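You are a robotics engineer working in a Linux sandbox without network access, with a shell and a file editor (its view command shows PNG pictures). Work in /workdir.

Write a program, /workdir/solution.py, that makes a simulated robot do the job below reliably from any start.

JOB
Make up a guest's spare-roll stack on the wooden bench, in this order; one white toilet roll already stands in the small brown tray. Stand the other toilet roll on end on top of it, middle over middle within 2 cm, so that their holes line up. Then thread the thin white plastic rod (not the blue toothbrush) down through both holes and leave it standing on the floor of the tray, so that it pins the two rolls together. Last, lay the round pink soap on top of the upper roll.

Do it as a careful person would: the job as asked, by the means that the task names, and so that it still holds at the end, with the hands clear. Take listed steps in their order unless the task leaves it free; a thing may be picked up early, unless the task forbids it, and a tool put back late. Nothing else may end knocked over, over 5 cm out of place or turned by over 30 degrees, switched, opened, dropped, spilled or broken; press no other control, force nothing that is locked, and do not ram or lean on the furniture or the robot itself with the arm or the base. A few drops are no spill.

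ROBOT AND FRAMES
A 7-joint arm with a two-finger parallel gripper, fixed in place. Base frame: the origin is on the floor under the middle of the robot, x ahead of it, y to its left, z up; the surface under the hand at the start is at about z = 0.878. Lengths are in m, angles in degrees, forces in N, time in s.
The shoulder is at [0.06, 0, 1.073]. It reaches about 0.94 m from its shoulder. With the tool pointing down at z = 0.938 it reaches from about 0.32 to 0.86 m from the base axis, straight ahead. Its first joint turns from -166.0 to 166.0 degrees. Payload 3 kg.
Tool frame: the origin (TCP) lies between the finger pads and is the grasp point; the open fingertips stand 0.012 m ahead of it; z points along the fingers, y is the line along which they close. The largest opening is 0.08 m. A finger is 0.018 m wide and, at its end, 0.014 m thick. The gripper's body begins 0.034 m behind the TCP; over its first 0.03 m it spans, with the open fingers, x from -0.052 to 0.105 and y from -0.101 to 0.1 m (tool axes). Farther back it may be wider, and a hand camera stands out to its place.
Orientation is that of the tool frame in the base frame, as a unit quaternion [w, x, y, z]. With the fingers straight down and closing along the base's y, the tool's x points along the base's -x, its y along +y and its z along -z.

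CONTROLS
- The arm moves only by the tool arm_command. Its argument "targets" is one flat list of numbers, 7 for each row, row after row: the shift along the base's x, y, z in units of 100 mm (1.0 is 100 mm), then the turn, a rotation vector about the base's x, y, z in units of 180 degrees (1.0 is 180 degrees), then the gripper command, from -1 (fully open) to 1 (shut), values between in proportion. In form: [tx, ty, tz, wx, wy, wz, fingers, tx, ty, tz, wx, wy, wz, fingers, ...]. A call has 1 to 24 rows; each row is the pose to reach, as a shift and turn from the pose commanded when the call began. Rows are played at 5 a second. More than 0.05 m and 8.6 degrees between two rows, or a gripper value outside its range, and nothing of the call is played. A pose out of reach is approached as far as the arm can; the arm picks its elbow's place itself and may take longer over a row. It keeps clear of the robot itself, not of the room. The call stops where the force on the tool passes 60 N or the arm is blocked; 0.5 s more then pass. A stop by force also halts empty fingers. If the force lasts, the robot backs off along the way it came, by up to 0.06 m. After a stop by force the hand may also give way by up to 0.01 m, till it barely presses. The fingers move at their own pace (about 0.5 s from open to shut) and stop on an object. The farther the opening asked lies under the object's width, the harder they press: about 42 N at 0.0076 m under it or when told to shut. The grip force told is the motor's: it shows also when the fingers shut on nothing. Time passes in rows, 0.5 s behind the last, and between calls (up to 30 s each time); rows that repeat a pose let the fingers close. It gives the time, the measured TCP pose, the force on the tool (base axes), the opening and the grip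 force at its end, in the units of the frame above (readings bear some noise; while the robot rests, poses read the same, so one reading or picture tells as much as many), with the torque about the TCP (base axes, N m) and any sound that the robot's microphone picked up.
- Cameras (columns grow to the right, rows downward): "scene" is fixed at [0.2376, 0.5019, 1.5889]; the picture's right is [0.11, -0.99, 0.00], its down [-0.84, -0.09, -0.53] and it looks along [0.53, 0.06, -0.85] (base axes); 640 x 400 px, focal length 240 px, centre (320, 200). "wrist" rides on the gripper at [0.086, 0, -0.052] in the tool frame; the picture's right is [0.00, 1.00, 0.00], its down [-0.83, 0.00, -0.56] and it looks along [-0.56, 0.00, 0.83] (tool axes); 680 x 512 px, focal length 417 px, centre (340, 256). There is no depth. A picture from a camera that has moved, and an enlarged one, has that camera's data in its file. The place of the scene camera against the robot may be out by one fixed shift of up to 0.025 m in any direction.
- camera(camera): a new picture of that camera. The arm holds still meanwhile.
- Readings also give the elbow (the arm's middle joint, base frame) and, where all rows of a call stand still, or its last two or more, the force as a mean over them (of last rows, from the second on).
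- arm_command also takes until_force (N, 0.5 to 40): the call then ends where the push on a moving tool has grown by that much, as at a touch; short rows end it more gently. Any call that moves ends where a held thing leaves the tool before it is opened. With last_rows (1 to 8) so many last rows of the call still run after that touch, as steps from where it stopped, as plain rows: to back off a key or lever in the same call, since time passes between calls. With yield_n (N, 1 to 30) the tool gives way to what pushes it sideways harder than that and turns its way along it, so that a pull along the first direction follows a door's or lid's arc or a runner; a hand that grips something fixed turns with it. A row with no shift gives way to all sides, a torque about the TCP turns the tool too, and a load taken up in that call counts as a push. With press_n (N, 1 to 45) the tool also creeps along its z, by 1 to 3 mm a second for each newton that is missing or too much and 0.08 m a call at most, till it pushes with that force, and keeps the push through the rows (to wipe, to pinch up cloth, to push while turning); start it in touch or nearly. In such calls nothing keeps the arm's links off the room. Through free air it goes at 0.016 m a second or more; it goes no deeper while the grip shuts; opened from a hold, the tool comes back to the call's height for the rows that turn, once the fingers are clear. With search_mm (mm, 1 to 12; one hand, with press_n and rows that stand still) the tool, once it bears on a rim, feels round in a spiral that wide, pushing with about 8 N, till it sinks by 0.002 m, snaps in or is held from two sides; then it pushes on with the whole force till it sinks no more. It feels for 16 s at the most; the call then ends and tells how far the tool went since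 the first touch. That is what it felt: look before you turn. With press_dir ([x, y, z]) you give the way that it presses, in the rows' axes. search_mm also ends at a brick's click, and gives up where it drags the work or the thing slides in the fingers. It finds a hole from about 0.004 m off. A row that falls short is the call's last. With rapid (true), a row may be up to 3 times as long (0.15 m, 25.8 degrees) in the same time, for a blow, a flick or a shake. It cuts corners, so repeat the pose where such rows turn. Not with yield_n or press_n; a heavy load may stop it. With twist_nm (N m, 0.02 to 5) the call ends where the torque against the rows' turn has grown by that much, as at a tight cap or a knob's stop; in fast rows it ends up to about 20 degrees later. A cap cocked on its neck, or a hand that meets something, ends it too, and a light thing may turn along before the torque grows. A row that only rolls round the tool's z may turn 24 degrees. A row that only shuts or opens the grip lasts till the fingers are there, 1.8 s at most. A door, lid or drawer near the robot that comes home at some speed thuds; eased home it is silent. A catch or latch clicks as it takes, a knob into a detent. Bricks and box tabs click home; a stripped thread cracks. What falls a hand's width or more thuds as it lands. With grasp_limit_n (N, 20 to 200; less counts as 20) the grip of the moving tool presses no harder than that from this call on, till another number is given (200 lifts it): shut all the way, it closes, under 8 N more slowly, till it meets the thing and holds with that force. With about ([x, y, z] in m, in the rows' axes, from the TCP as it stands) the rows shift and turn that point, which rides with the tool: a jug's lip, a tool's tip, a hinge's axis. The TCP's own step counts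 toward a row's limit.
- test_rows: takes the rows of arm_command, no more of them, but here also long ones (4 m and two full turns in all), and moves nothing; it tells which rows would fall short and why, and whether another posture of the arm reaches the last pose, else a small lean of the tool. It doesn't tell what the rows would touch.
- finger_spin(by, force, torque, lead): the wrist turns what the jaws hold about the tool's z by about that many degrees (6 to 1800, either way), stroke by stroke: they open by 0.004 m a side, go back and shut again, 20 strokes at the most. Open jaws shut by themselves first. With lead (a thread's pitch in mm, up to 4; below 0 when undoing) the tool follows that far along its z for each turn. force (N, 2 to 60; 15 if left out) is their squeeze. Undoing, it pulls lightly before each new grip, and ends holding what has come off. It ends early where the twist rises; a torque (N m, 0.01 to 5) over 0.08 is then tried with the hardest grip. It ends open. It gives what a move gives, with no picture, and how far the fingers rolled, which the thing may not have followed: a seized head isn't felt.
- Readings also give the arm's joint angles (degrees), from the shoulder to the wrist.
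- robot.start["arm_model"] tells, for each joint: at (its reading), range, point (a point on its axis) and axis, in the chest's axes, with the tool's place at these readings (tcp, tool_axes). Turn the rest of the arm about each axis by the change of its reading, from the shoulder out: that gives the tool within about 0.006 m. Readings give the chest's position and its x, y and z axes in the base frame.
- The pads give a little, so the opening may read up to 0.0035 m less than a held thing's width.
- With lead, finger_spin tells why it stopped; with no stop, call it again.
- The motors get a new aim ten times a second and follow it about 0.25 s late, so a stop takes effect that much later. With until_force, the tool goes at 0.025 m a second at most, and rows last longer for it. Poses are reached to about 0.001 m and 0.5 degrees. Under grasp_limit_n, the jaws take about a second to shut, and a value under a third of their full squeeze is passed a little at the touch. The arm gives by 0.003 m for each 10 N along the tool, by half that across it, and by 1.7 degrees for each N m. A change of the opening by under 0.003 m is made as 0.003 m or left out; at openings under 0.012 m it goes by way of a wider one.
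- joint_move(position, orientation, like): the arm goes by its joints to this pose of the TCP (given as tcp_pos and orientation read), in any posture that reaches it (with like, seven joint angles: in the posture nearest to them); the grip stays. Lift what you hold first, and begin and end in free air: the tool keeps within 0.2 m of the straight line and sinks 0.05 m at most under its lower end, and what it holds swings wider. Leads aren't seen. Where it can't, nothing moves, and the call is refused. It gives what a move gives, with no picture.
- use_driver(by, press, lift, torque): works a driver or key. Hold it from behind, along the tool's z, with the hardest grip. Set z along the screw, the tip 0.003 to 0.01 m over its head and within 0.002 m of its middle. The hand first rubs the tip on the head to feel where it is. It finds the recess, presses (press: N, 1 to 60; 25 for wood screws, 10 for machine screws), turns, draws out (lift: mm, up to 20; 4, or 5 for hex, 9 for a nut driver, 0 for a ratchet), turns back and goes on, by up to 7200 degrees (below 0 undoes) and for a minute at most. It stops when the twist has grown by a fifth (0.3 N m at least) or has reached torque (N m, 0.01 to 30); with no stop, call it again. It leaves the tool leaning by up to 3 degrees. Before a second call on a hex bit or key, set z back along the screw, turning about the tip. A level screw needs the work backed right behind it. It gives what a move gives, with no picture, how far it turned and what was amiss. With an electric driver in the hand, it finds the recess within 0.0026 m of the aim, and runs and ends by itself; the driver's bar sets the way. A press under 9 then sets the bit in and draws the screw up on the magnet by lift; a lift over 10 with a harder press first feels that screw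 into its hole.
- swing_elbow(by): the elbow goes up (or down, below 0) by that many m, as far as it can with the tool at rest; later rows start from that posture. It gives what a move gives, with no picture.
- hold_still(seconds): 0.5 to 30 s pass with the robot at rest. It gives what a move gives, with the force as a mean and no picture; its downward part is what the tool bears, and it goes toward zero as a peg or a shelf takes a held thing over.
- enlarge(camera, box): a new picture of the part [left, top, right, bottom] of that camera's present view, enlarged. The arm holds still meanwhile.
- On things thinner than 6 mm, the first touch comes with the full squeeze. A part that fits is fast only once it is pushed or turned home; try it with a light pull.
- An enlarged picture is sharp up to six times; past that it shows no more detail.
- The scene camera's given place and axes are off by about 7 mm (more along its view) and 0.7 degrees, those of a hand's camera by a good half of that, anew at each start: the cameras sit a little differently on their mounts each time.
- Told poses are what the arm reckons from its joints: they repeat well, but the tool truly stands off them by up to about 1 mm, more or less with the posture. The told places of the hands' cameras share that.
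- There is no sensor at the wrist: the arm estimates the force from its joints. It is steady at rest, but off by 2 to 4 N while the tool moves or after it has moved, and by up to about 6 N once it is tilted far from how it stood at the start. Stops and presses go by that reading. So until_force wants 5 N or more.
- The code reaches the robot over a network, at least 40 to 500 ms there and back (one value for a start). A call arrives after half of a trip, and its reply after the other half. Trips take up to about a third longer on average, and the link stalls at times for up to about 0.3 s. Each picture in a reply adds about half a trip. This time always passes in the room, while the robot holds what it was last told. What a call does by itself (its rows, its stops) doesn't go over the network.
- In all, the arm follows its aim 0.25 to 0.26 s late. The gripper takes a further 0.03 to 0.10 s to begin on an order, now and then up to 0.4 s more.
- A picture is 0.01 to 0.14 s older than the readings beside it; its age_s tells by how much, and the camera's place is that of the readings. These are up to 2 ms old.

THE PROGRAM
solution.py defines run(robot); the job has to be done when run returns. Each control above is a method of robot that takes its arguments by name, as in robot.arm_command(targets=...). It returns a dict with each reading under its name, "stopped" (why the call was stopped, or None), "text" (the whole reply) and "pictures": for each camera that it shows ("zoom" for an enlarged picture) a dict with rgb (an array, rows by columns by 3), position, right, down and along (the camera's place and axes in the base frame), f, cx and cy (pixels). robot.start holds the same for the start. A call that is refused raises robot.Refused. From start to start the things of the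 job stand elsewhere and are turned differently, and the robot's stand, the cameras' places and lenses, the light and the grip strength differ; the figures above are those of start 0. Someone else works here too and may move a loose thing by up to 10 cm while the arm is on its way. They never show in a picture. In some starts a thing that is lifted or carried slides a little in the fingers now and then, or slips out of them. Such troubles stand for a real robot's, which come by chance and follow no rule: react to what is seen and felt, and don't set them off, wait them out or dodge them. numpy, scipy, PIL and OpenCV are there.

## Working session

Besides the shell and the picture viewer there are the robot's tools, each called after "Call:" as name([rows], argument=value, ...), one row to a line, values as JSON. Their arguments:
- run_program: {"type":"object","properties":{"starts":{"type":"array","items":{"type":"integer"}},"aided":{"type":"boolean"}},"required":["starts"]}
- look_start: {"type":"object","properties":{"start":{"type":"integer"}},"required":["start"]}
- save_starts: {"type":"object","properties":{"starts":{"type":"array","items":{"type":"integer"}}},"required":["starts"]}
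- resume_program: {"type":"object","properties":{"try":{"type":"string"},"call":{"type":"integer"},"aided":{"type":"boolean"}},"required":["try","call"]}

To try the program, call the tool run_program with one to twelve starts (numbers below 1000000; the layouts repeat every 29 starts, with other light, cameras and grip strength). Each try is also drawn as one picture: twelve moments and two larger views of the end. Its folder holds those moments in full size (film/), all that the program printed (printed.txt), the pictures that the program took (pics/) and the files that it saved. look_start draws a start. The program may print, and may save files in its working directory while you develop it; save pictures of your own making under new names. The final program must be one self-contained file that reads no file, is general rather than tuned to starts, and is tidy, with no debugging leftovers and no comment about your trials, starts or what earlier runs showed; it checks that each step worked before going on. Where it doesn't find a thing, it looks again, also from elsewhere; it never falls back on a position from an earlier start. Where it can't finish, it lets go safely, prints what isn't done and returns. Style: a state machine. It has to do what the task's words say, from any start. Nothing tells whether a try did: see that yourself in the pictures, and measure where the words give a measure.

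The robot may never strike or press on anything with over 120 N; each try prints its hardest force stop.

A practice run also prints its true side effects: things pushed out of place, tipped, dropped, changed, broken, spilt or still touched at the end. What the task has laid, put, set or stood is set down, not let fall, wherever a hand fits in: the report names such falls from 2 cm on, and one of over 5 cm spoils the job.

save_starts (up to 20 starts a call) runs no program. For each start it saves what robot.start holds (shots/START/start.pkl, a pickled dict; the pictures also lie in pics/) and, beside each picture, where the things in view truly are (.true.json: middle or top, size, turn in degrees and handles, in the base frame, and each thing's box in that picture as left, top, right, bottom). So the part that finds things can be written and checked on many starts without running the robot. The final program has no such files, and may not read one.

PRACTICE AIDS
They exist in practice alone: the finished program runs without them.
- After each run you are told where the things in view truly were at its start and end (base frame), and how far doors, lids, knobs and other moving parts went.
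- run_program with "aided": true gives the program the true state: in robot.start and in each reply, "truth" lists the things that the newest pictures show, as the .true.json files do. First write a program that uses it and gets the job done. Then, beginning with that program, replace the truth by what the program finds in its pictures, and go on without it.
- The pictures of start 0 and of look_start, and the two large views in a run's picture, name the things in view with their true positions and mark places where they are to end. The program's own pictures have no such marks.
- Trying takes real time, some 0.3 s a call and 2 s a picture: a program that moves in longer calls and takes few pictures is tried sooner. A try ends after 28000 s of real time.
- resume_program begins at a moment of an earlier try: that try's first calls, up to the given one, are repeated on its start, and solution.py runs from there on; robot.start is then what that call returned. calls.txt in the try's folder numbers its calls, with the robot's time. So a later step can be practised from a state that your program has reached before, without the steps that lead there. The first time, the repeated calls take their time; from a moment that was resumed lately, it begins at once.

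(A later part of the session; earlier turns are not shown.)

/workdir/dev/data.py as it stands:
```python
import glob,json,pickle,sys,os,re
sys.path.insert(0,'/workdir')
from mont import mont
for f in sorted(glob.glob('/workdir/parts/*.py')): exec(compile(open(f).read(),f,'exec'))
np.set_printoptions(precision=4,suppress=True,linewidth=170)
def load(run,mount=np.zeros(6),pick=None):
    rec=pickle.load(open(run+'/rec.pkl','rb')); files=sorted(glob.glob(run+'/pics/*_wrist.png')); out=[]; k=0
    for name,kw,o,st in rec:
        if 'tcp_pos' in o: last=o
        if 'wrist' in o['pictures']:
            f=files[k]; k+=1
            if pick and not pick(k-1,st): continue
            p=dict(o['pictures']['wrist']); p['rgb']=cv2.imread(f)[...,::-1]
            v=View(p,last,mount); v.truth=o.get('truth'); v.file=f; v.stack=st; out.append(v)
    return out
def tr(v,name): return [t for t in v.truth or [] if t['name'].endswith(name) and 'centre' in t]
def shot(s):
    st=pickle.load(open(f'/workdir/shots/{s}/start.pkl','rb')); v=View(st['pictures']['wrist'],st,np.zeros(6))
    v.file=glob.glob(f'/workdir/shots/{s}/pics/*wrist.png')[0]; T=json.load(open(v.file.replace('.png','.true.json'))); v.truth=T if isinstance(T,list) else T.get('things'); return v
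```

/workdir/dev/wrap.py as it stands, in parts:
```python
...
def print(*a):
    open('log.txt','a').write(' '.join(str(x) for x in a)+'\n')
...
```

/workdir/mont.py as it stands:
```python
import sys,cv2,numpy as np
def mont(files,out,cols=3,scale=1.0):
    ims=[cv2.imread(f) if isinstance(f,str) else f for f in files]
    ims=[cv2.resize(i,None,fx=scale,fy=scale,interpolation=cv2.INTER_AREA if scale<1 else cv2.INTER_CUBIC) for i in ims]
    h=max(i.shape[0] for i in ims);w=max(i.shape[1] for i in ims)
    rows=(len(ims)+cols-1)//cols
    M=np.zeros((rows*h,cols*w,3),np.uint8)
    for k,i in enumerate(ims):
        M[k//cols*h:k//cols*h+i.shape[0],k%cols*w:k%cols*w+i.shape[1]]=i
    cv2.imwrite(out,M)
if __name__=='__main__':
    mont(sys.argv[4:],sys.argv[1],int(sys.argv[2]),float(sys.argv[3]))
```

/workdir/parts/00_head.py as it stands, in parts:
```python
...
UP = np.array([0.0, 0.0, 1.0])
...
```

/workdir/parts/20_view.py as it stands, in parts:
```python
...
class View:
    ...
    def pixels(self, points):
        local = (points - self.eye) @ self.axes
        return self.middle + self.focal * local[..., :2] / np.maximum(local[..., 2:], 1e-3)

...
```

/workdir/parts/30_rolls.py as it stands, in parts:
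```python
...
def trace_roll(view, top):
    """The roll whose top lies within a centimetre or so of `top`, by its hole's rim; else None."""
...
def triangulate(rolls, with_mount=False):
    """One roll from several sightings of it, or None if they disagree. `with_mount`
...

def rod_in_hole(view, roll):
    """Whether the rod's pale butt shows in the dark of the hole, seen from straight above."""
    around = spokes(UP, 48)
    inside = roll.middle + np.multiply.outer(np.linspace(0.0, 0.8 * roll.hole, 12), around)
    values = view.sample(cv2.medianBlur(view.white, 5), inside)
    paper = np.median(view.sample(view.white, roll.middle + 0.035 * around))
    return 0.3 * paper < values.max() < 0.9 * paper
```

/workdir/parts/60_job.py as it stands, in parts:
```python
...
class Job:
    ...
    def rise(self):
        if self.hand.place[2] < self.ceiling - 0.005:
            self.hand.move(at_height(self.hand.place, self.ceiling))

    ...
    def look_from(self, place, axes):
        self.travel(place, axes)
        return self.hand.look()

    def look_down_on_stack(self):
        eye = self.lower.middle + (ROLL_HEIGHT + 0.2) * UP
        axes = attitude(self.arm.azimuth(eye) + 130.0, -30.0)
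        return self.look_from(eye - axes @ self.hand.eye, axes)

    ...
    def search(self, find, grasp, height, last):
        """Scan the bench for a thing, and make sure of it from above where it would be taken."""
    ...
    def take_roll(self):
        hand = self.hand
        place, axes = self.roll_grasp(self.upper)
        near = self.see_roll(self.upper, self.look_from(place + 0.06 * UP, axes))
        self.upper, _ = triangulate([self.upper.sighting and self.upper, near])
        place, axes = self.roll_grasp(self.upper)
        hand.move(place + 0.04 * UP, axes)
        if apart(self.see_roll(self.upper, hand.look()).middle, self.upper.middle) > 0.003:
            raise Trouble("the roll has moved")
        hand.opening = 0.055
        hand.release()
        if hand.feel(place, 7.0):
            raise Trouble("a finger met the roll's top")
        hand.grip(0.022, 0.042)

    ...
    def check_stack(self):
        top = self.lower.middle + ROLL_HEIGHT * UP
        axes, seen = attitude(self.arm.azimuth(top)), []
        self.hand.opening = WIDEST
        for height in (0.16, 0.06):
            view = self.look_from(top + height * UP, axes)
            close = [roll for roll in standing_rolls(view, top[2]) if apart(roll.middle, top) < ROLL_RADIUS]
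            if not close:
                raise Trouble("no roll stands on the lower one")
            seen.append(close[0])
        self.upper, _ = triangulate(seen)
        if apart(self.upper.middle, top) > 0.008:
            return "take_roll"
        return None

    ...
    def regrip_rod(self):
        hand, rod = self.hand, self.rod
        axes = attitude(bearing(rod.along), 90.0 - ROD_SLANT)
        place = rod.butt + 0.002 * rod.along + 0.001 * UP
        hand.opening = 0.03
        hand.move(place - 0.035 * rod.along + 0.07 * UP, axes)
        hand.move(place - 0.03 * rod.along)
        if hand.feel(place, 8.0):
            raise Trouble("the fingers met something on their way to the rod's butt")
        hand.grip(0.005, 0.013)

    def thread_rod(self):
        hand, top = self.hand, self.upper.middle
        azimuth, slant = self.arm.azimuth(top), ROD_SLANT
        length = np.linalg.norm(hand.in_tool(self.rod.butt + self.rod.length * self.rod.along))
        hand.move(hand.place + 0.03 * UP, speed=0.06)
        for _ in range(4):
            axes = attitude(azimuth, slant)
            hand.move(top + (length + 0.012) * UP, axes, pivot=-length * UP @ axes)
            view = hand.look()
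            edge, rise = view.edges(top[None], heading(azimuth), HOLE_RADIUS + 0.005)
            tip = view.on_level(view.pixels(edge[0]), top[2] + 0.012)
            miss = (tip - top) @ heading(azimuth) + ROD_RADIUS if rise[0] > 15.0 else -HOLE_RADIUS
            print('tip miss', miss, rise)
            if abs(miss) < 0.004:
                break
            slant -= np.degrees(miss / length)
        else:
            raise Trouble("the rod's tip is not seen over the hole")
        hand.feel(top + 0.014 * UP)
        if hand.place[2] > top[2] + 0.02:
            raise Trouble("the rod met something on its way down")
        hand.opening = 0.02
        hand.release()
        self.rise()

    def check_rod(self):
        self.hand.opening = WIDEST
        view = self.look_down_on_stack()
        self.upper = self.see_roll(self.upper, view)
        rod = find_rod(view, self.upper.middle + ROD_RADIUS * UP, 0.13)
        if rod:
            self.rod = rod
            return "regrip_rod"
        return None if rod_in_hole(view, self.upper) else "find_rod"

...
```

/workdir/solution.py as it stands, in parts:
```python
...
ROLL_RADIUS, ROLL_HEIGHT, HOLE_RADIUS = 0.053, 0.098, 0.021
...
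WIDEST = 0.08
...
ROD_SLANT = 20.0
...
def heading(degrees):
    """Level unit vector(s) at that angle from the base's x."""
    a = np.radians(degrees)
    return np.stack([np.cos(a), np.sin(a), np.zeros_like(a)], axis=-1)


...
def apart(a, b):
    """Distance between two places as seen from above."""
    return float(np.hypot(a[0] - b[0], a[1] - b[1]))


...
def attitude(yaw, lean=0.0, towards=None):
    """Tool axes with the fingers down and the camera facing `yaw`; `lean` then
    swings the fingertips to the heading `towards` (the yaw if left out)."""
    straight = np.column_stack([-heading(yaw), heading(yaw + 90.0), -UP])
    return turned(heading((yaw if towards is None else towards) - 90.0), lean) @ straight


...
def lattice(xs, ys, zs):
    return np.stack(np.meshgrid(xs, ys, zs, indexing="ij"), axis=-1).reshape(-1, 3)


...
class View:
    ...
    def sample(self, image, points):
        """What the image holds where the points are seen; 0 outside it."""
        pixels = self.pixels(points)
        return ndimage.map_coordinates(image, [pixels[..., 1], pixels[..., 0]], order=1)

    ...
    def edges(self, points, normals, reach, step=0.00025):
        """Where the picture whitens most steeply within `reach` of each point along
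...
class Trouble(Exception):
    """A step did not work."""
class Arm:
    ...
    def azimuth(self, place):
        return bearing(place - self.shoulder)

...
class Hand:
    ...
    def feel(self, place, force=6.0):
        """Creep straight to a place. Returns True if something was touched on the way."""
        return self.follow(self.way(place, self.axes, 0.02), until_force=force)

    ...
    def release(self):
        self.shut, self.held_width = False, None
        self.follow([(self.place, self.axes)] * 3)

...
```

View /workdir/v/a.png

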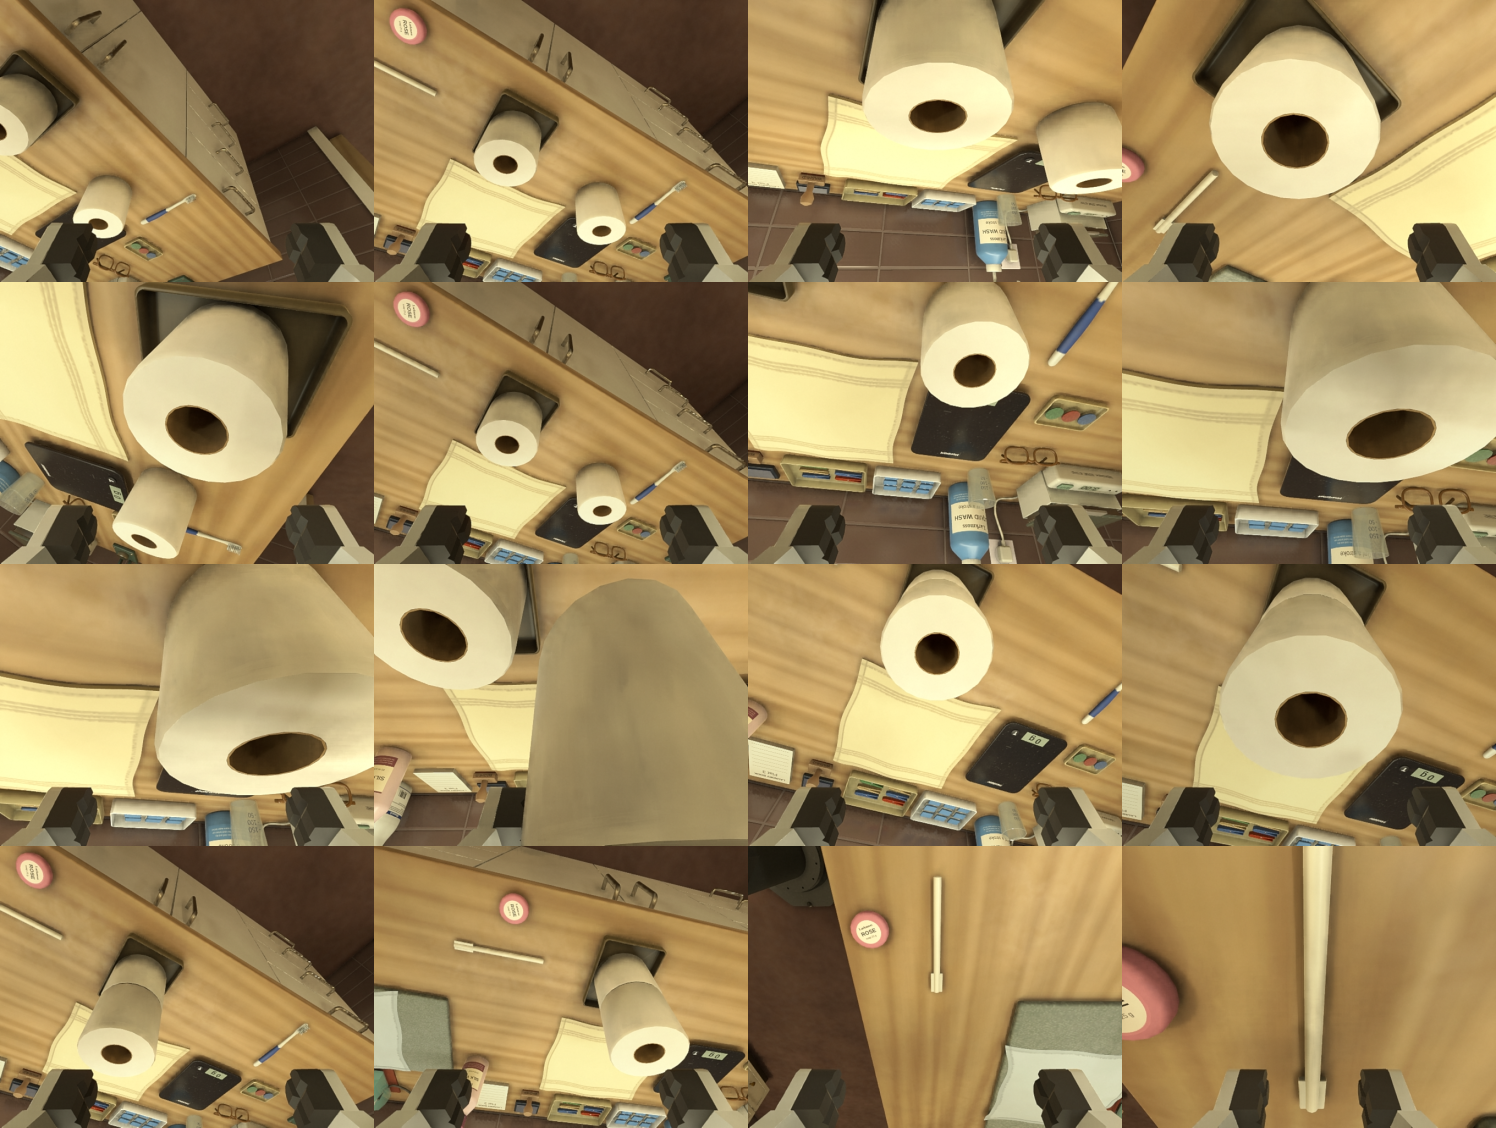

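```bash
cd /workdir; python3 mont.py v/a.png 3 0.7 $(ls runs/008_start3/pics/*_wrist.png | sed -n '18,20p')  $(ls runs/008_start0/pics/*_wrist.png | sed -n '16,18p')
```

```text
(no output)
```

View /workdir/v/a.png

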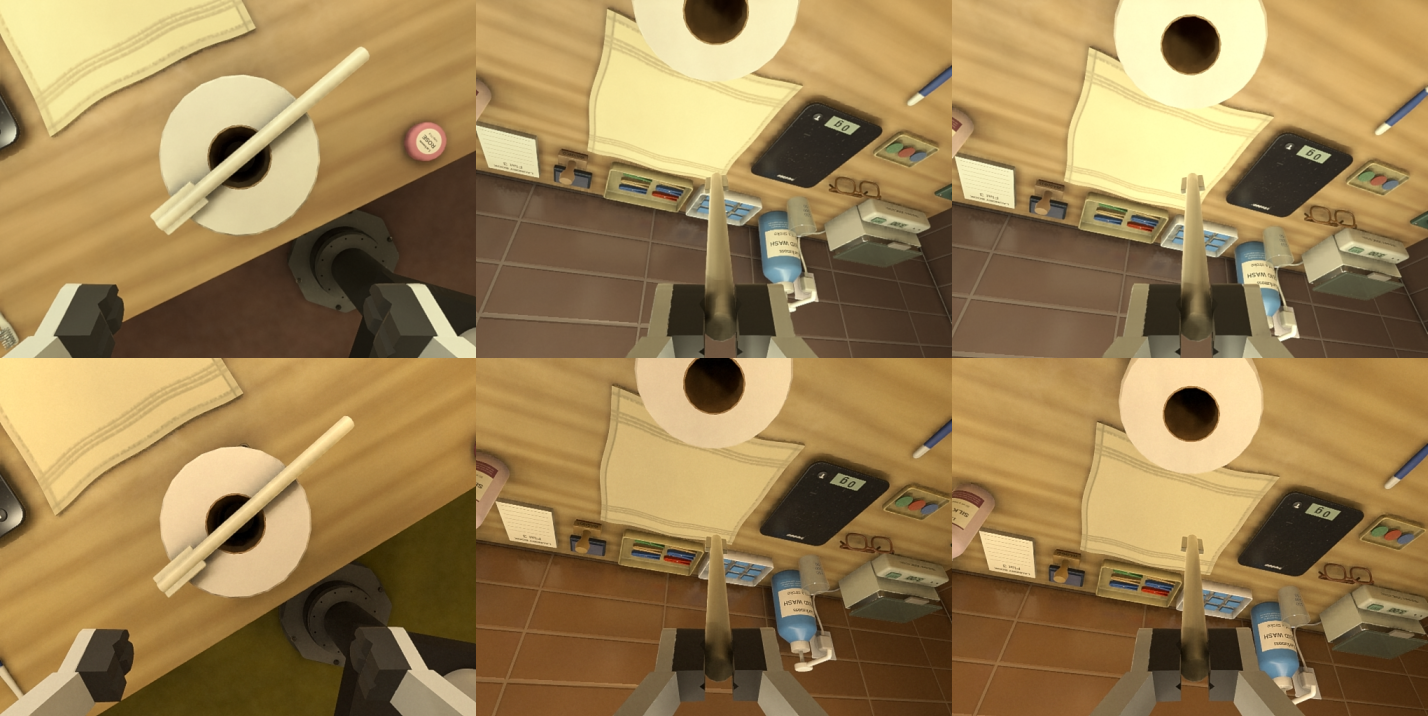

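```bash
cd /workdir; python3 - <<'EOF'
s=open('parts/60_job.py').read()
s=s.replace("azimuth, slant = self.arm.azimuth(top), ROD_SLANT","yaw, slant = self.arm.azimuth(top) + 150.0, ROD_SLANT")
s=s.replace("axes = attitude(azimuth, slant)","axes = attitude(yaw, -slant)")
s=s.replace("view.edges(top[None], heading(azimuth)","view.edges(top[None], heading(yaw)").replace("(tip - top) @ heading(azimuth)","(tip - top) @ heading(yaw)").replace("slant -= np","slant += np")
open('parts/60_job.py','w').write(s)
EOF
cat parts/*.py dev/wrap.py > solution.py
cat > brief.sh <<'EOF'
for d in runs/$1_start*; do echo "== $d $(grep -c '^\.' $d/log.txt) states"; grep -v '^\.' $d/log.txt | cut -c1-${2:-170} | head -${3:-12}; done
EOF
```

```text
(no output)
```

Call:
run_program(starts=[0,3,4,5], aided=true)

```text
start 0: the program ran to its end; ended at 222 s after 124 calls; force stops 0; side effects: none; picture: runs/009_start0/film.png
truly, at the start (base frame, m): toilet roll middle [0.235, 0.654, 0.927], turned -70.0 degrees; toilet roll middle [0.337, 0.495, 0.93], turned -138.0 degrees; stirring rod middle [0.501, 0.313, 0.882], turned -138.0 degrees; tag tray top [0.337, 0.495, 0.881], turned -138.0 degrees; guest soap middle [0.49, 0.172, 0.886], turned -63.0 degrees
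truly, at the end (base frame, m): toilet roll middle [0.334, 0.499, 1.028], turned -85.0 degrees; toilet roll middle [0.337, 0.495, 0.93], turned -138.0 degrees; stirring rod middle [0.339, 0.505, 0.967], turned 130.0 degrees; guest soap middle [0.49, 0.172, 0.886], turned -63.0 degrees; silk wash bottle cap middle [0.791, 0.521, 1.039], turned -42.0 degrees
truly, parts that move: kitchen scale tare button slides from 0 (shut) to 2 (open) mm: -0 at the start, -0 to -0 on the way, -0 at the end; top mending drawer slides from 0 (shut) to 578 (open) mm: 0 at the start, 0 to 0 on the way, 0 at the end

start 3: the program ran to its end; ended at 364 s after 172 calls; force stops 0; side effects: none; picture: runs/009_start3/film.png
truly, at the start (base frame, m): toilet roll middle [0.184, 0.8, 0.932], turned 33.0 degrees; toilet roll middle [0.311, 0.566, 0.936], turned -137.0 degrees; stirring rod middle [0.477, 0.385, 0.888], turned -137.0 degrees; tag tray top [0.311, 0.566, 0.887], turned -137.0 degrees; guest soap middle [0.397, 0.338, 0.891], turned 63.0 degrees
truly, at the end (base frame, m): toilet roll middle [0.315, 0.568, 1.034], turned 14.0 degrees; toilet roll middle [0.311, 0.566, 0.936], turned -137.0 degrees; stirring rod middle [0.315, 0.568, 0.972], turned 134.0 degrees; guest soap middle [0.397, 0.338, 0.891], turned 63.0 degrees
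truly, parts that move: kitchen scale tare button slides from 0 (shut) to 2 (open) mm: -0 at the start, -0 to -0 on the way, -0 at the end

start 4: the program ran to its end; ended at 247 s after 132 calls; force stops 0; side effects: none; picture: runs/009_start4/film.png
truly, at the start (base frame, m): toilet roll middle [0.274, 0.729, 0.937], turned -52.0 degrees; toilet roll middle [0.398, 0.525, 0.941], turned -140.0 degrees; stirring rod middle [0.557, 0.338, 0.893], turned -140.0 degrees; tag tray top [0.398, 0.525, 0.892], turned -140.0 degrees; guest soap middle [0.551, 0.241, 0.896], turned 141.0 degrees
truly, at the end (base frame, m): toilet roll middle [0.396, 0.528, 1.039], turned -74.0 degrees; toilet roll middle [0.398, 0.526, 0.941], turned -140.0 degrees; stirring rod middle [0.394, 0.528, 0.977], turned 109.0 degrees; tag tray top [0.398, 0.526, 0.892], turned -140.0 degrees; guest soap middle [0.551, 0.241, 0.896], turned 141.0 degrees; tag tray middle [0.398, 0.526, 0.899], turned -140.0 degrees; kitchen scale tare button middle [0.357, 0.837, 0.907], slid to -0.0 (shut 0.0, open 0.002); flannel middle [0.588, 0.756, 0.891], its own corners [[0.365, 0.774, 0.891], [0.563, 0.544, 0.891], [0.798, 0.737, 0.891], [0.601, 0.967, 0.891]], 100% lying open; toothbrush middle [0.14, 0.831, 0.896], turned -140.0 degrees; kitchen scale middle [0.387, 0.934, 0.897], turned -50.0 degrees
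truly, parts that move: kitchen scale tare button slides from 0 (shut) to 2 (open) mm: -0 at the start, -0 to -0 on the way, -0 at the end; top mending drawer slides from 0 (shut) to 578 (open) mm: 0 at the start, 0 to 0 on the way, 0 at the end

start 5: the program ran to its end; ended at 281 s after 155 calls; force stops 0; side effects: spare roll tipped; spare roll was dropped, not set down; picture: runs/009_start5/film.png
truly, at the start (base frame, m): toilet roll middle [0.317, 0.673, 0.932], turned 30.0 degrees; toilet roll middle [0.416, 0.525, 0.936], turned -141.0 degrees; stirring rod middle [0.569, 0.333, 0.888], turned -141.0 degrees; guest soap middle [0.647, 0.435, 0.89], turned 131.0 degrees
truly, at the end (base frame, m): toilet roll middle [0.878, 0.085, 0.936], turned 18.0 degrees; toilet roll middle [0.414, 0.527, 0.936], turned -141.0 degrees; stirring rod middle [0.413, 0.528, 0.972], turned 107.0 degrees; guest soap middle [0.647, 0.435, 0.89], turned 131.0 degrees
truly, parts that move: kitchen scale tare button slides from 0 (shut) to 2 (open) mm: -0 at the start, -0 to -0 on the way, -0 at the end; top mending drawer slides from 0 (shut) to 578 (open) mm: 0 at the start, 0 to 0 on the way, 0 at the end; right detergent cupboard door turns from 0 (shut) to 95 (open) degrees: 0 at the start, 0 to 0 on the way, 0 at the end
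```

```bash
cd /workdir; bash brief.sh 009
```

```text
== runs/009_start0 21 states
tip miss 0.0003071224226097527 [53.0555]
   ! 116.9 out of reach, approached as far as the arm can row 10 (row 10: the arm is stretched; short by 0.006 m and 6.0 degrees)
regrip_rod: the arm fell short of its pose
find_rod: it is nowhere in sight where the hand could take it
   ! 176.8 out of reach, approached as far as the arm can row 8 (row 8: the arm is stretched; short by 0.004 m and 3.0 degrees)
regrip_rod: the arm fell short of its pose
find_rod: it is nowhere in sight where the hand could take it
Not done: check_rod
== runs/009_start3 21 states
tip miss -0.007293190850375012 [67.4275]
tip miss 0.00042292732843313835 [56.4957]
find_rod: it is nowhere in sight where the hand could take it
find_rod: it is nowhere in sight where the hand could take it
find_rod: it is nowhere in sight where the hand could take it
find_rod: it is nowhere in sight where the hand could take it
Not done: check_rod
== runs/009_start4 21 states
tip miss 0.002069836719815613 [50.1603]
find_rod: it is nowhere in sight where the hand could take it
find_rod: it is nowhere in sight where the hand could take it
   ! 231.1 out of reach, approached as far as the arm can row 2 (row 2: the arm is stretched; short by 0.005 m and 5.0 degrees)
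regrip_rod: the arm fell short of its pose
   ! 245.8 out of reach, approached as far as the arm can row 3 (row 3: the arm is stretched; short by 0.005 m and 5.0 degrees)
regrip_rod: the arm fell short of its pose
Not done: check_rod
== runs/009_start5 19 states
tip miss 0.0016381167629611784 [59.1838]
check_rod: the roll is not where it was seen
check_stack: no roll stands on the lower one
find_roll: it is nowhere in sight where the hand could take it
   ! 208.7 heard thud
find_roll: it is nowhere in sight where the hand could take it
find_roll: it is nowhere in sight where the hand could take it
find_roll: it is nowhere in sight where the hand could take it
Not done: find_roll
```

```bash
cd /workdir; cat > dev/calls.py <<'EOF'
import pickle,sys,numpy as np
np.set_printoptions(precision=4,suppress=True,linewidth=170)
rec=pickle.load(open(sys.argv[1]+'/rec.pkl','rb'))
for i,(n,kw,o,st) in enumerate(rec):
    if not int(sys.argv[2])<=i<=int(sys.argv[3]): continue
    if 'tcp_pos' in o: print(i,st,len(kw.get('targets',[]))//7,kw.get('until_force',''),'t=%.1f'%o['time_s'],o['tcp_pos'],o['force'],o['finger_gap'],o['finger_force'],(o['stopped'] or '')[:30])
    else: print(i,st,'look',[(t['name'][-4:],t['centre'],t['tilt']) for t in o.get('truth',[]) if 'centre' in t and t['name'][-4:] in sys.argv[4:]])
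EOF
for s in 0 3 4 5; do n=$(grep -m1 '^. thread_rod' runs/009_start$s/log.txt | sed -E 's/.*#([0-9]+).*/\1/'); python3 dev/calls.py runs/009_start$s $((n-3)) $n roll ' rod'; done
cat > dev/pics.py <<'EOF'
exec(open('/workdir/dev/data.py').read())
# usage: pics.py glob state which cols scale
fs=[]
for run in sorted(glob.glob('runs/'+sys.argv[1])):
    rec=pickle.load(open(run+'/rec.pkl','rb')); files=sorted(glob.glob(run+'/pics/*_wrist.png')); sts=[st for n,kw,o,st in rec if 'wrist' in o['pictures']]
    F=[f for f,s in zip(files,sts) if re.search(sys.argv[2],s)]
    for f in eval('F[%s]'%sys.argv[3]):
        im=cv2.imread(f); cv2.putText(im,f[5:-10].replace('/pics/',' '),(5,25),0,0.8,(0,255,0),2); fs.append(im)
mont(fs,'v/a.png',int(sys.argv[4]),float(sys.argv[5]))
EOF
python3 dev/pics.py '009_*' 'thread_rod|check_rod' 1:3 4 0.6
```

```text
62 thread_rod 24 6.0 t=99.5 [0.3329, 0.4986, 1.1678] [-0.6, -1.2, 2.0] 0.0091 26.3 
63 thread_rod 20 6.0 t=104.1 [0.3331, 0.4982, 1.0913] [-0.2, -1.5, 2.2] 0.0091 27.1 
64 thread_rod 3  t=105.4 [0.333, 0.4981, 1.0915] [0.5, -1.0, 3.3] 0.0202 0.0 
65 thread_rod 3  t=106.6 [0.3329, 0.4979, 1.1396] [0.0, -2.0, 2.0] 0.0202 0.0 
68 thread_rod 24 6.0 t=132.4 [0.3145, 0.5689, 1.1753] [-0.7, 1.9, -0.1] 0.0093 17.4 
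69 thread_rod 20 6.0 t=137.3 [0.3147, 0.5687, 1.0982] [0.0, 1.3, 0.3] 0.0093 17.6 
70 thread_rod 3  t=138.9 [0.3147, 0.5687, 1.0983] [-0.1, 1.4, 0.2] 0.0201 0.0 
71 thread_rod 3  t=140.4 [0.3143, 0.5683, 1.1465] [-0.3, 0.8, -2.2] 0.0201 0.1 
66 thread_rod 24 6.0 t=110.3 [0.3954, 0.525, 1.1768] [-1.6, 1.6, -0.1] 0.0094 21.3 
67 thread_rod 20 6.0 t=114.9 [0.3953, 0.525, 1.1007] [-0.9, 1.6, 4.2] 0.0094 21.4 
68 thread_rod 3  t=116.4 [0.3954, 0.525, 1.1007] [-0.6, 1.8, 1.4] 0.0202 0.1 
69 thread_rod 3  t=117.6 [0.3956, 0.5245, 1.151] [-1.6, 2.1, -0.1] 0.0202 0.1 
62 thread_rod 24 6.0 t=106.3 [0.4151, 0.5286, 1.172] [-0.9, 0.3, 2.0] 0.0092 23.4 
63 thread_rod 20 6.0 t=110.9 [0.4153, 0.5283, 1.0942] [-1.1, -0.3, 2.0] 0.0092 23.6 
64 thread_rod 3  t=117.0 [0.4153, 0.5283, 1.0942] [-1.2, -0.4, 1.8] 0.0112 0.1 
65 thread_rod 3  t=118.4 [0.4149, 0.5279, 1.1429] [0.1, 2.3, -2.3] 0.0112 0.2 
```

View /workdir/v/a.png

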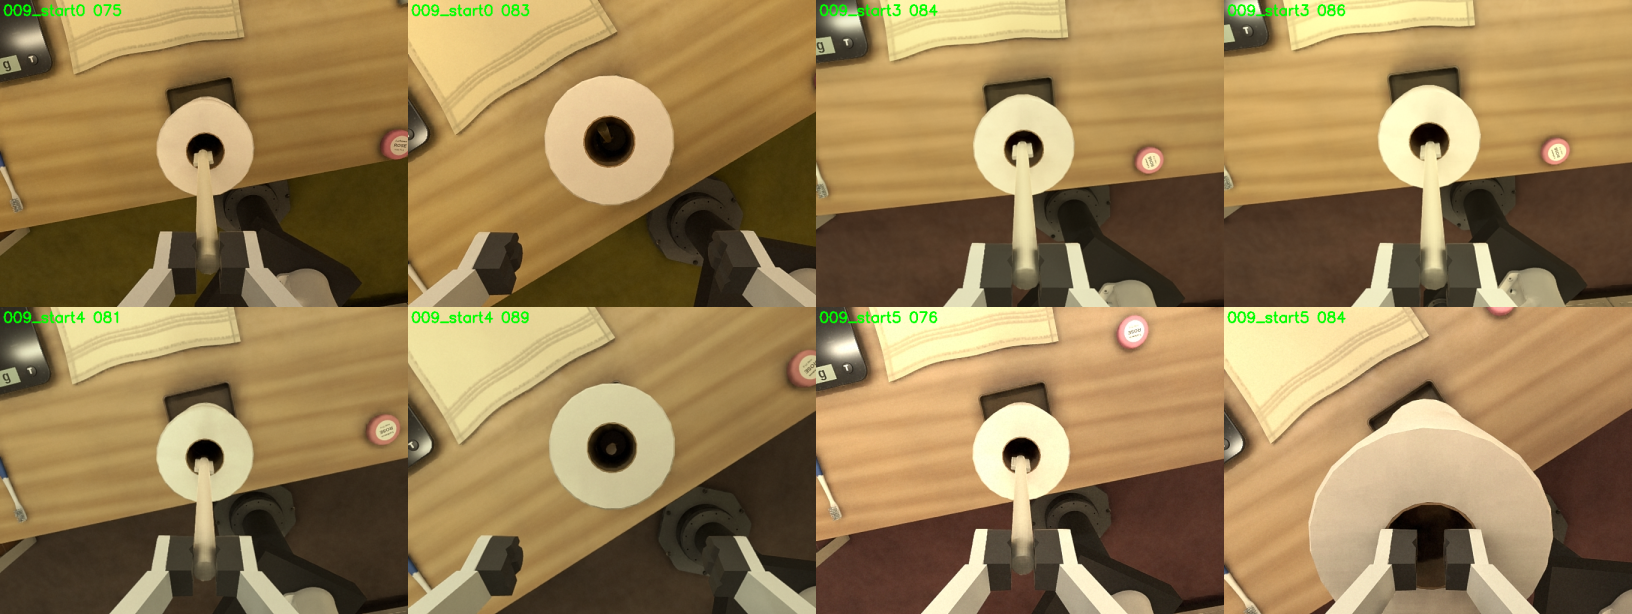

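```bash
cd /workdir; cat >> dev/data.py <<'EOF'
def loadrun(run,state): return load(run,np.load(run+'/mount.npy'),lambda k,s:re.search(state,s))
EOF
cat > dev/f9.py <<'EOF'
exec(open('dev/data.py').read())
ims=[]
def add(v):
    top=max([np.array(t['centre']) for t in tr(v,'roll')],key=lambda c:c[2])+0.049*UP
    r=trace_roll(v,top); top=r.middle if r else top
    c=v.pixels(top); s=v.focal*0.026/np.linalg.norm(v.eye-top); M=np.array([[s/100,0,c[0]-s],[0,s/100,c[1]-s]])
    f=lambda im:cv2.warpAffine(im,M,(200,200),flags=cv2.INTER_LINEAR|cv2.WARP_INVERSE_MAP)
    ims.append(np.clip(f(np.ascontiguousarray(v.picture['rgb'][...,::-1]))*2.5,0,255).astype(np.uint8)); ims.append(cv2.applyColorMap(np.clip(f(v.white)*4,0,255).astype(np.uint8),cv2.COLORMAP_JET))
for s in (0,3,4):
    add(loadrun(f'runs/009_start{s}','check_rod')[1]); add(loadrun(f'runs/009_start{s}','check_stack')[0])
for run in ('005_start0','006_start7','006_start8'):
    fs=sorted(glob.glob(f'runs/{run}/pics/*_wrist.png'))
    for f in fs[-7:-5]:
        im=cv2.imread(f); w=cv2.GaussianBlur(im.min(2),(0,0),25); w[360:]=255; w[:,:250]=255; w[:,430:]=255; y,x=np.unravel_index(w.argmin(),w.shape); y=max(y,100)
        c=im[y-100:y+100,x-100:x+100]; ims.append(np.clip(c*2.5,0,255).astype(np.uint8)); ims.append(cv2.applyColorMap(np.clip((cv2.GaussianBlur(c,(0,0),.8).min(2)+4.)*4,0,255).astype(np.uint8),cv2.COLORMAP_JET))
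mont(ims,'v/a.png',8,1.0)
EOF
python3 dev/f9.py
```

```text
(no output)
```

View /workdir/v/a.png

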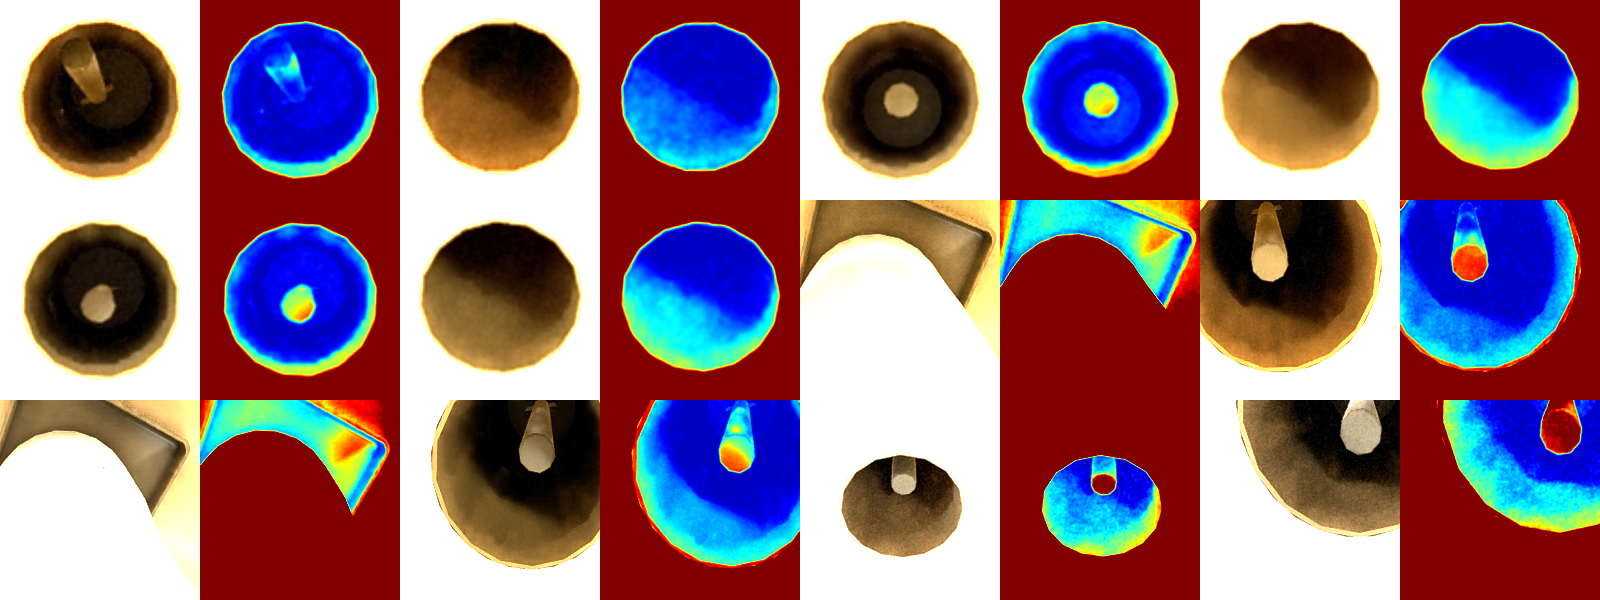

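```bash
cd /workdir; python3 - <<'EOF'
s=open('parts/30_rolls.py').read()
i=s.index('def rod_in_hole')
s=s[:i]+'''def rod_in_hole(view, roll):
    """Whether something pale shows in the dark depth of the hole, seen from straight above."""
    steps = np.linspace(-0.62, 0.62, 25) * roll.hole
    depth = lattice(steps, steps, [0.0])
    depth = roll.middle + depth[np.linalg.norm(depth, axis=1) <= steps[-1]]
    dark, pale = np.percentile(view.sample(view.bright, depth), [40, 96])
    print('hole', dark, pale)
    return pale > 1.4 * dark + 6.0
'''
open('parts/30_rolls.py','w').write(s)

s=open('parts/60_job.py').read()
s=s.replace('''        hand.feel(top + 0.014 * UP)
        if hand.place[2] > top[2] + 0.02:
            raise Trouble("the rod met something on its way down")
        hand.opening = 0.02
        hand.release()
        self.rise()
''','''        hand.feel(top + 0.0155 * UP)
        if hand.place[2] > top[2] + 0.02:
            raise Trouble("the rod met something on its way down")
        hand.opening = 0.016
        hand.release()
        # Spread in the hole's mouth, the fingertips could take the roll along.
        hand.opening = 0.0
        hand.release()
        self.rise()
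''')
s=s.replace("place = rod.butt + 0.002 * rod.along + 0.001 * UP","place = rod.butt + 0.001 * UP")
s=s.replace('''        if rod:
            self.rod = rod''','''        if rod and apart(rod.middle, self.upper.middle) < ROLL_RADIUS:
            self.rod = rod''')
s=s.replace('''        axes, seen = attitude(self.arm.azimuth(top)), []
        self.hand.opening = WIDEST
        for height in (0.16, 0.06):
            view = self.look_from(top + height * UP, axes)
''','''        self.hand.opening, seen = WIDEST, []
        for view in (self.look_from(top + 0.06 * UP, attitude(self.arm.azimuth(top))), self.look_down_on_stack()):
''')
s=s.replace('''        self.upper, _ = triangulate(seen)
''','''        self.upper, _ = triangulate(seen)
        rod_in_hole(view, self.upper)
''')
s=s.replace("[self.upper.sighting and self.upper, near]","[self.upper, near]")
open('parts/60_job.py','w').write(s)
EOF
cat parts/*.py dev/wrap.py > solution.py
cat > brief.sh <<'EOF'
for d in runs/$1_start*; do echo "== ${d#runs/} $(grep -c '^\.' $d/log.txt) states $(grep '^tip\|^hole' $d/log.txt | awk '/^tip/{printf "tip %.1f ",$3*1000} /^hole/{printf "hole %.0f/%.0f ",$2,$3}' | cut -c1-120)"; grep -v '^\.\|^tip\|^hole\|^Done' $d/log.txt | cut -c1-${2:-170} | head -${3:-10}; done
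EOF
```

```text
(no output)
```

Call:
run_program(starts=[1,2,5,6,7,8,9,10], aided=true)

```text
start 1: the program ran to its end; ended at 215 s after 111 calls; force stops 0; side effects: none; picture: runs/010_start1/film.png
truly, at the start (base frame, m): toilet roll middle [0.189, 0.738, 0.931], turned -160.0 degrees; toilet roll middle [0.33, 0.553, 0.935], turned -141.0 degrees; stirring rod middle [0.485, 0.363, 0.887], turned -141.0 degrees; guest soap middle [0.61, 0.295, 0.89], turned 42.0 degrees
truly, at the end (base frame, m): toilet roll middle [0.33, 0.554, 1.033], turned -178.0 degrees; toilet roll middle [0.33, 0.553, 0.935], turned -141.0 degrees; guest soap middle [0.329, 0.554, 1.09], turned 42.0 degrees; tag tray middle [0.33, 0.553, 0.893], turned -141.0 degrees; kitchen scale tare button middle [0.293, 0.865, 0.901], slid to -0.0 (shut 0.0, open 0.002)
truly, parts that move: kitchen scale tare button slides from 0 (shut) to 2 (open) mm: -0 at the start, -0 to -0 on the way, -0 at the end; top mending drawer slides from 0 (shut) to 578 (open) mm: 0 at the start, 0 to 0 on the way, 0 at the end

start 2: the program ran to its end; ended at 158 s after 90 calls; force stops 0; side effects: none; picture: runs/010_start2/film.png
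truly, at the start (base frame, m): toilet roll middle [0.162, 0.68, 0.922], turned -35.0 degrees; toilet roll middle [0.319, 0.518, 0.926], turned -135.0 degrees; stirring rod middle [0.491, 0.343, 0.878], turned -135.0 degrees; tag tray top [0.319, 0.518, 0.877], turned -135.0 degrees; guest soap middle [0.344, 0.371, 0.881], turned -175.0 degrees; tag tray middle [0.319, 0.518, 0.884], turned -135.0 degrees
truly, at the end (base frame, m): toilet roll middle [0.319, 0.517, 1.024], turned -50.0 degrees; guest soap middle [0.319, 0.515, 1.081], turned -176.0 degrees; tag tray middle [0.319, 0.518, 0.884], turned -135.0 degrees; kitchen scale tare button middle [0.254, 0.825, 0.892], slid to -0.0 (shut 0.0, open 0.002)
truly, parts that move: kitchen scale tare button slides from 0 (shut) to 2 (open) mm: -0 at the start, -0 to -0 on the way, -0 at the end; right detergent cupboard door turns from 0 (shut) to 95 (open) degrees: 0 at the start, 0 to 0 on the way, 0 at the end

start 5: the program ran to its end; ended at 176 s after 99 calls; force stops 0; side effects: none; picture: runs/010_start5/film.png
truly, at the start (base frame, m): toilet roll middle [0.317, 0.673, 0.932], turned 30.0 degrees; toilet roll middle [0.416, 0.525, 0.936], turned -141.0 degrees; stirring rod middle [0.569, 0.333, 0.888], turned -141.0 degrees; guest soap middle [0.647, 0.435, 0.89], turned 131.0 degrees
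truly, at the end (base frame, m): toilet roll middle [0.416, 0.527, 1.034], turned 15.0 degrees; guest soap middle [0.415, 0.526, 1.09], turned 131.0 degrees; tag tray middle [0.415, 0.527, 0.894], turned -141.0 degrees; kitchen scale tare button middle [0.383, 0.837, 0.902], slid to -0.0 (shut 0.0, open 0.002)
truly, parts that move: kitchen scale tare button slides from 0 (shut) to 2 (open) mm: -0 at the start, -0 to -0 on the way, -0 at the end; top mending drawer slides from 0 (shut) to 578 (open) mm: 0 at the start, 0 to 0 on the way, 0 at the end; right detergent cupboard door turns from 0 (shut) to 95 (open) degrees: 0 at the start, 0 to 0 on the way, 0 at the end; clothes peg jaw turns from 0 (shut) to 17 (open) degrees: -0 at the start, -0 to -0 on the way, -0 at the end; bathroom cleaner spray trigger turns from 0 (shut) to 20 (open) degrees: -0 at the start, -0 to -0 on the way, -0 at the end

start 6: the program ran to its end; ended at 210 s after 122 calls; force stops 0; side effects: none; picture: runs/010_start6/film.png
truly, at the start (base frame, m): toilet roll middle [0.142, 0.714, 0.929], turned -79.0 degrees; toilet roll middle [0.321, 0.573, 0.933], turned -132.0 degrees; stirring rod middle [0.504, 0.41, 0.885], turned -132.0 degrees; tag tray top [0.321, 0.573, 0.884], turned -132.0 degrees; guest soap middle [0.566, 0.478, 0.887], turned -10.0 degrees
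truly, at the end (base frame, m): toilet roll middle [0.318, 0.574, 1.031], turned -102.0 degrees; guest soap middle [0.316, 0.573, 1.087], turned -10.0 degrees; tag tray middle [0.32, 0.573, 0.891], turned -131.0 degrees; kitchen scale tare button middle [0.235, 0.875, 0.899], slid to -0.0 (shut 0.0, open 0.002)
truly, parts that move: kitchen scale tare button slides from 0 (shut) to 2 (open) mm: -0 at the start, -0 to -0 on the way, -0 at the end; top mending drawer slides from 0 (shut) to 578 (open) mm: 0 at the start, 0 to 0 on the way, 0 at the end; bathroom cleaner spray trigger turns from 0 (shut) to 20 (open) degrees: -0 at the start, -0 to -0 on the way, -0 at the end

start 7: the program ran to its end; ended at 166 s after 101 calls; force stops 0; side effects: none; picture: runs/010_start7/film.png
truly, at the start (base frame, m): toilet roll middle [0.092, 0.77, 0.928], turned 136.0 degrees; toilet roll middle [0.288, 0.546, 0.932], turned -137.0 degrees; stirring rod middle [0.454, 0.366, 0.884], turned -137.0 degrees; tag tray top [0.288, 0.546, 0.883], turned -137.0 degrees; guest soap middle [0.491, 0.237, 0.886], turned 146.0 degrees; tag tray middle [0.288, 0.546, 0.89], turned -137.0 degrees
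truly, at the end (base frame, m): toilet roll middle [0.289, 0.547, 1.03], turned 114.0 degrees; toilet roll middle [0.288, 0.546, 0.932], turned -137.0 degrees; guest soap middle [0.288, 0.547, 1.086], turned 145.0 degrees; tag tray middle [0.288, 0.546, 0.89], turned -137.0 degrees; kitchen scale tare button middle [0.233, 0.856, 0.898], slid to -0.0 (shut 0.0, open 0.002)
truly, parts that move: kitchen scale tare button slides from 0 (shut) to 2 (open) mm: -0 at the start, -0 to -0 on the way, -0 at the end; top mending drawer slides from 0 (shut) to 578 (open) mm: 0 at the start, 0 to 0 on the way, 0 at the end

start 8: the program ran to its end; ended at 220 s after 116 calls; force stops 0; side effects: none; picture: runs/010_start8/film.png
truly, at the start (base frame, m): toilet roll middle [0.177, 0.649, 0.928], turned 59.0 degrees; toilet roll middle [0.387, 0.506, 0.932], turned -139.0 degrees; stirring rod middle [0.546, 0.32, 0.884], turned -139.0 degrees; guest soap middle [0.662, 0.375, 0.887], turned -28.0 degrees
truly, at the end (base frame, m): toilet roll middle [0.388, 0.507, 1.03], turned 36.0 degrees; toilet roll middle [0.387, 0.506, 0.932], turned -139.0 degrees; guest soap middle [0.39, 0.507, 1.087], turned -28.0 degrees; tag tray middle [0.387, 0.506, 0.89], turned -139.0 degrees
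truly, parts that move: kitchen scale tare button slides from 0 (shut) to 2 (open) mm: -0 at the start, -0 to -0 on the way, -0 at the end; top mending drawer slides from 0 (shut) to 578 (open) mm: 0 at the start, 0 to 0 on the way, 0 at the end; right detergent cupboard door turns from 0 (shut) to 95 (open) degrees: 0 at the start, 0 to 0 on the way, 0 at the end

start 9: the program ran to its end; ended at 197 s after 119 calls; force stops 0; side effects: none; picture: runs/010_start9/film.png
truly, at the start (base frame, m): toilet roll middle [0.219, 0.728, 0.938], turned 41.0 degrees; toilet roll middle [0.356, 0.529, 0.942], turned -136.0 degrees; stirring rod middle [0.526, 0.353, 0.894], turned -136.0 degrees; tag tray top [0.356, 0.529, 0.893], turned -136.0 degrees; guest soap middle [0.519, 0.484, 0.897], turned -123.0 degrees; tag tray middle [0.356, 0.529, 0.9], turned -136.0 degrees
truly, at the end (base frame, m): toilet roll middle [0.357, 0.53, 1.04], turned 24.0 degrees; toilet roll middle [0.356, 0.53, 0.942], turned -136.0 degrees; stirring rod middle [0.526, 0.353, 0.894], turned -136.0 degrees; tag tray top [0.356, 0.529, 0.893], turned -136.0 degrees; guest soap middle [0.519, 0.484, 0.897], turned -123.0 degrees
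truly, parts that move: kitchen scale tare button slides from 0 (shut) to 2 (open) mm: -0 at the start, -0 to -0 on the way, -0 at the end

start 10: the program ran to its end; ended at 215 s after 100 calls; force stops 0; side effects: none; picture: runs/010_start10/film.png
truly, at the start (base frame, m): toilet roll middle [0.121, 0.634, 0.939], turned 109.0 degrees; toilet roll middle [0.27, 0.576, 0.943], turned -129.0 degrees; stirring rod middle [0.46, 0.421, 0.895], turned -129.0 degrees; tag tray top [0.27, 0.576, 0.894], turned -129.0 degrees; guest soap middle [0.505, 0.493, 0.898], turned 101.0 degrees
truly, at the end (base frame, m): toilet roll middle [0.267, 0.579, 1.041], turned 93.0 degrees; toilet roll middle [0.27, 0.576, 0.943], turned -129.0 degrees; guest soap middle [0.266, 0.578, 1.098], turned 101.0 degrees; tag tray middle [0.27, 0.576, 0.901], turned -129.0 degrees; kitchen scale tare button middle [0.172, 0.874, 0.909], slid to -0.0 (shut 0.0, open 0.002)
truly, parts that move: kitchen scale tare button slides from 0 (shut) to 2 (open) mm: -0 at the start, -0 to -0 on the way, -0 at the end; top mending drawer slides from 0 (shut) to 578 (open) mm: 0 at the start, 0 to 0 on the way, 0 at the end
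```

```bash
cd /workdir; bash brief.sh 010
```

```text
== 010_start1 22 states hole 12/19 hole 12/21 tip -0.9 hole 12/65 
   ! 91.8 stopped in row 3 the held thing left the tool; the commanded pose is now the measured one
rest_rod: it slipped out of the fingers
== 010_start10 20 states hole 13/19 tip -6.8 tip -1.5 hole 12/61 
take_roll: the roll is not where it was seen
== 010_start2 18 states hole 13/19 tip 1.8 hole 12/72 
== 010_start5 20 states hole 14/21 tip -0.3 hole 16/101 
take_rod: the fingers did not come down on the bench
== 010_start6 22 states hole 15/22 tip -1.9 hole 12/65 
stack_roll: the roll did not come to bear on the lower one
check_stack: no roll stands on the lower one
== 010_start7 18 states hole 15/21 tip -2.5 hole 13/64 
== 010_start8 24 states hole 13/22 hole 13/21 tip -6.3 tip -0.9 hole 13/66 
take_roll: the roll is not where it was seen
   ! 96.9 stopped in row 24 the held thing left the tool; the commanded pose is now the measured one
rest_rod: it slipped out of the fingers
== 010_start9 11 states 
check_stack: the views of the roll disagree
find_roll: it is nowhere in sight where the hand could take it
find_roll: it is nowhere in sight where the hand could take it
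find_roll: it is nowhere in sight where the hand could take it
find_roll: it is nowhere in sight where the hand could take it
Not done: find_roll
```

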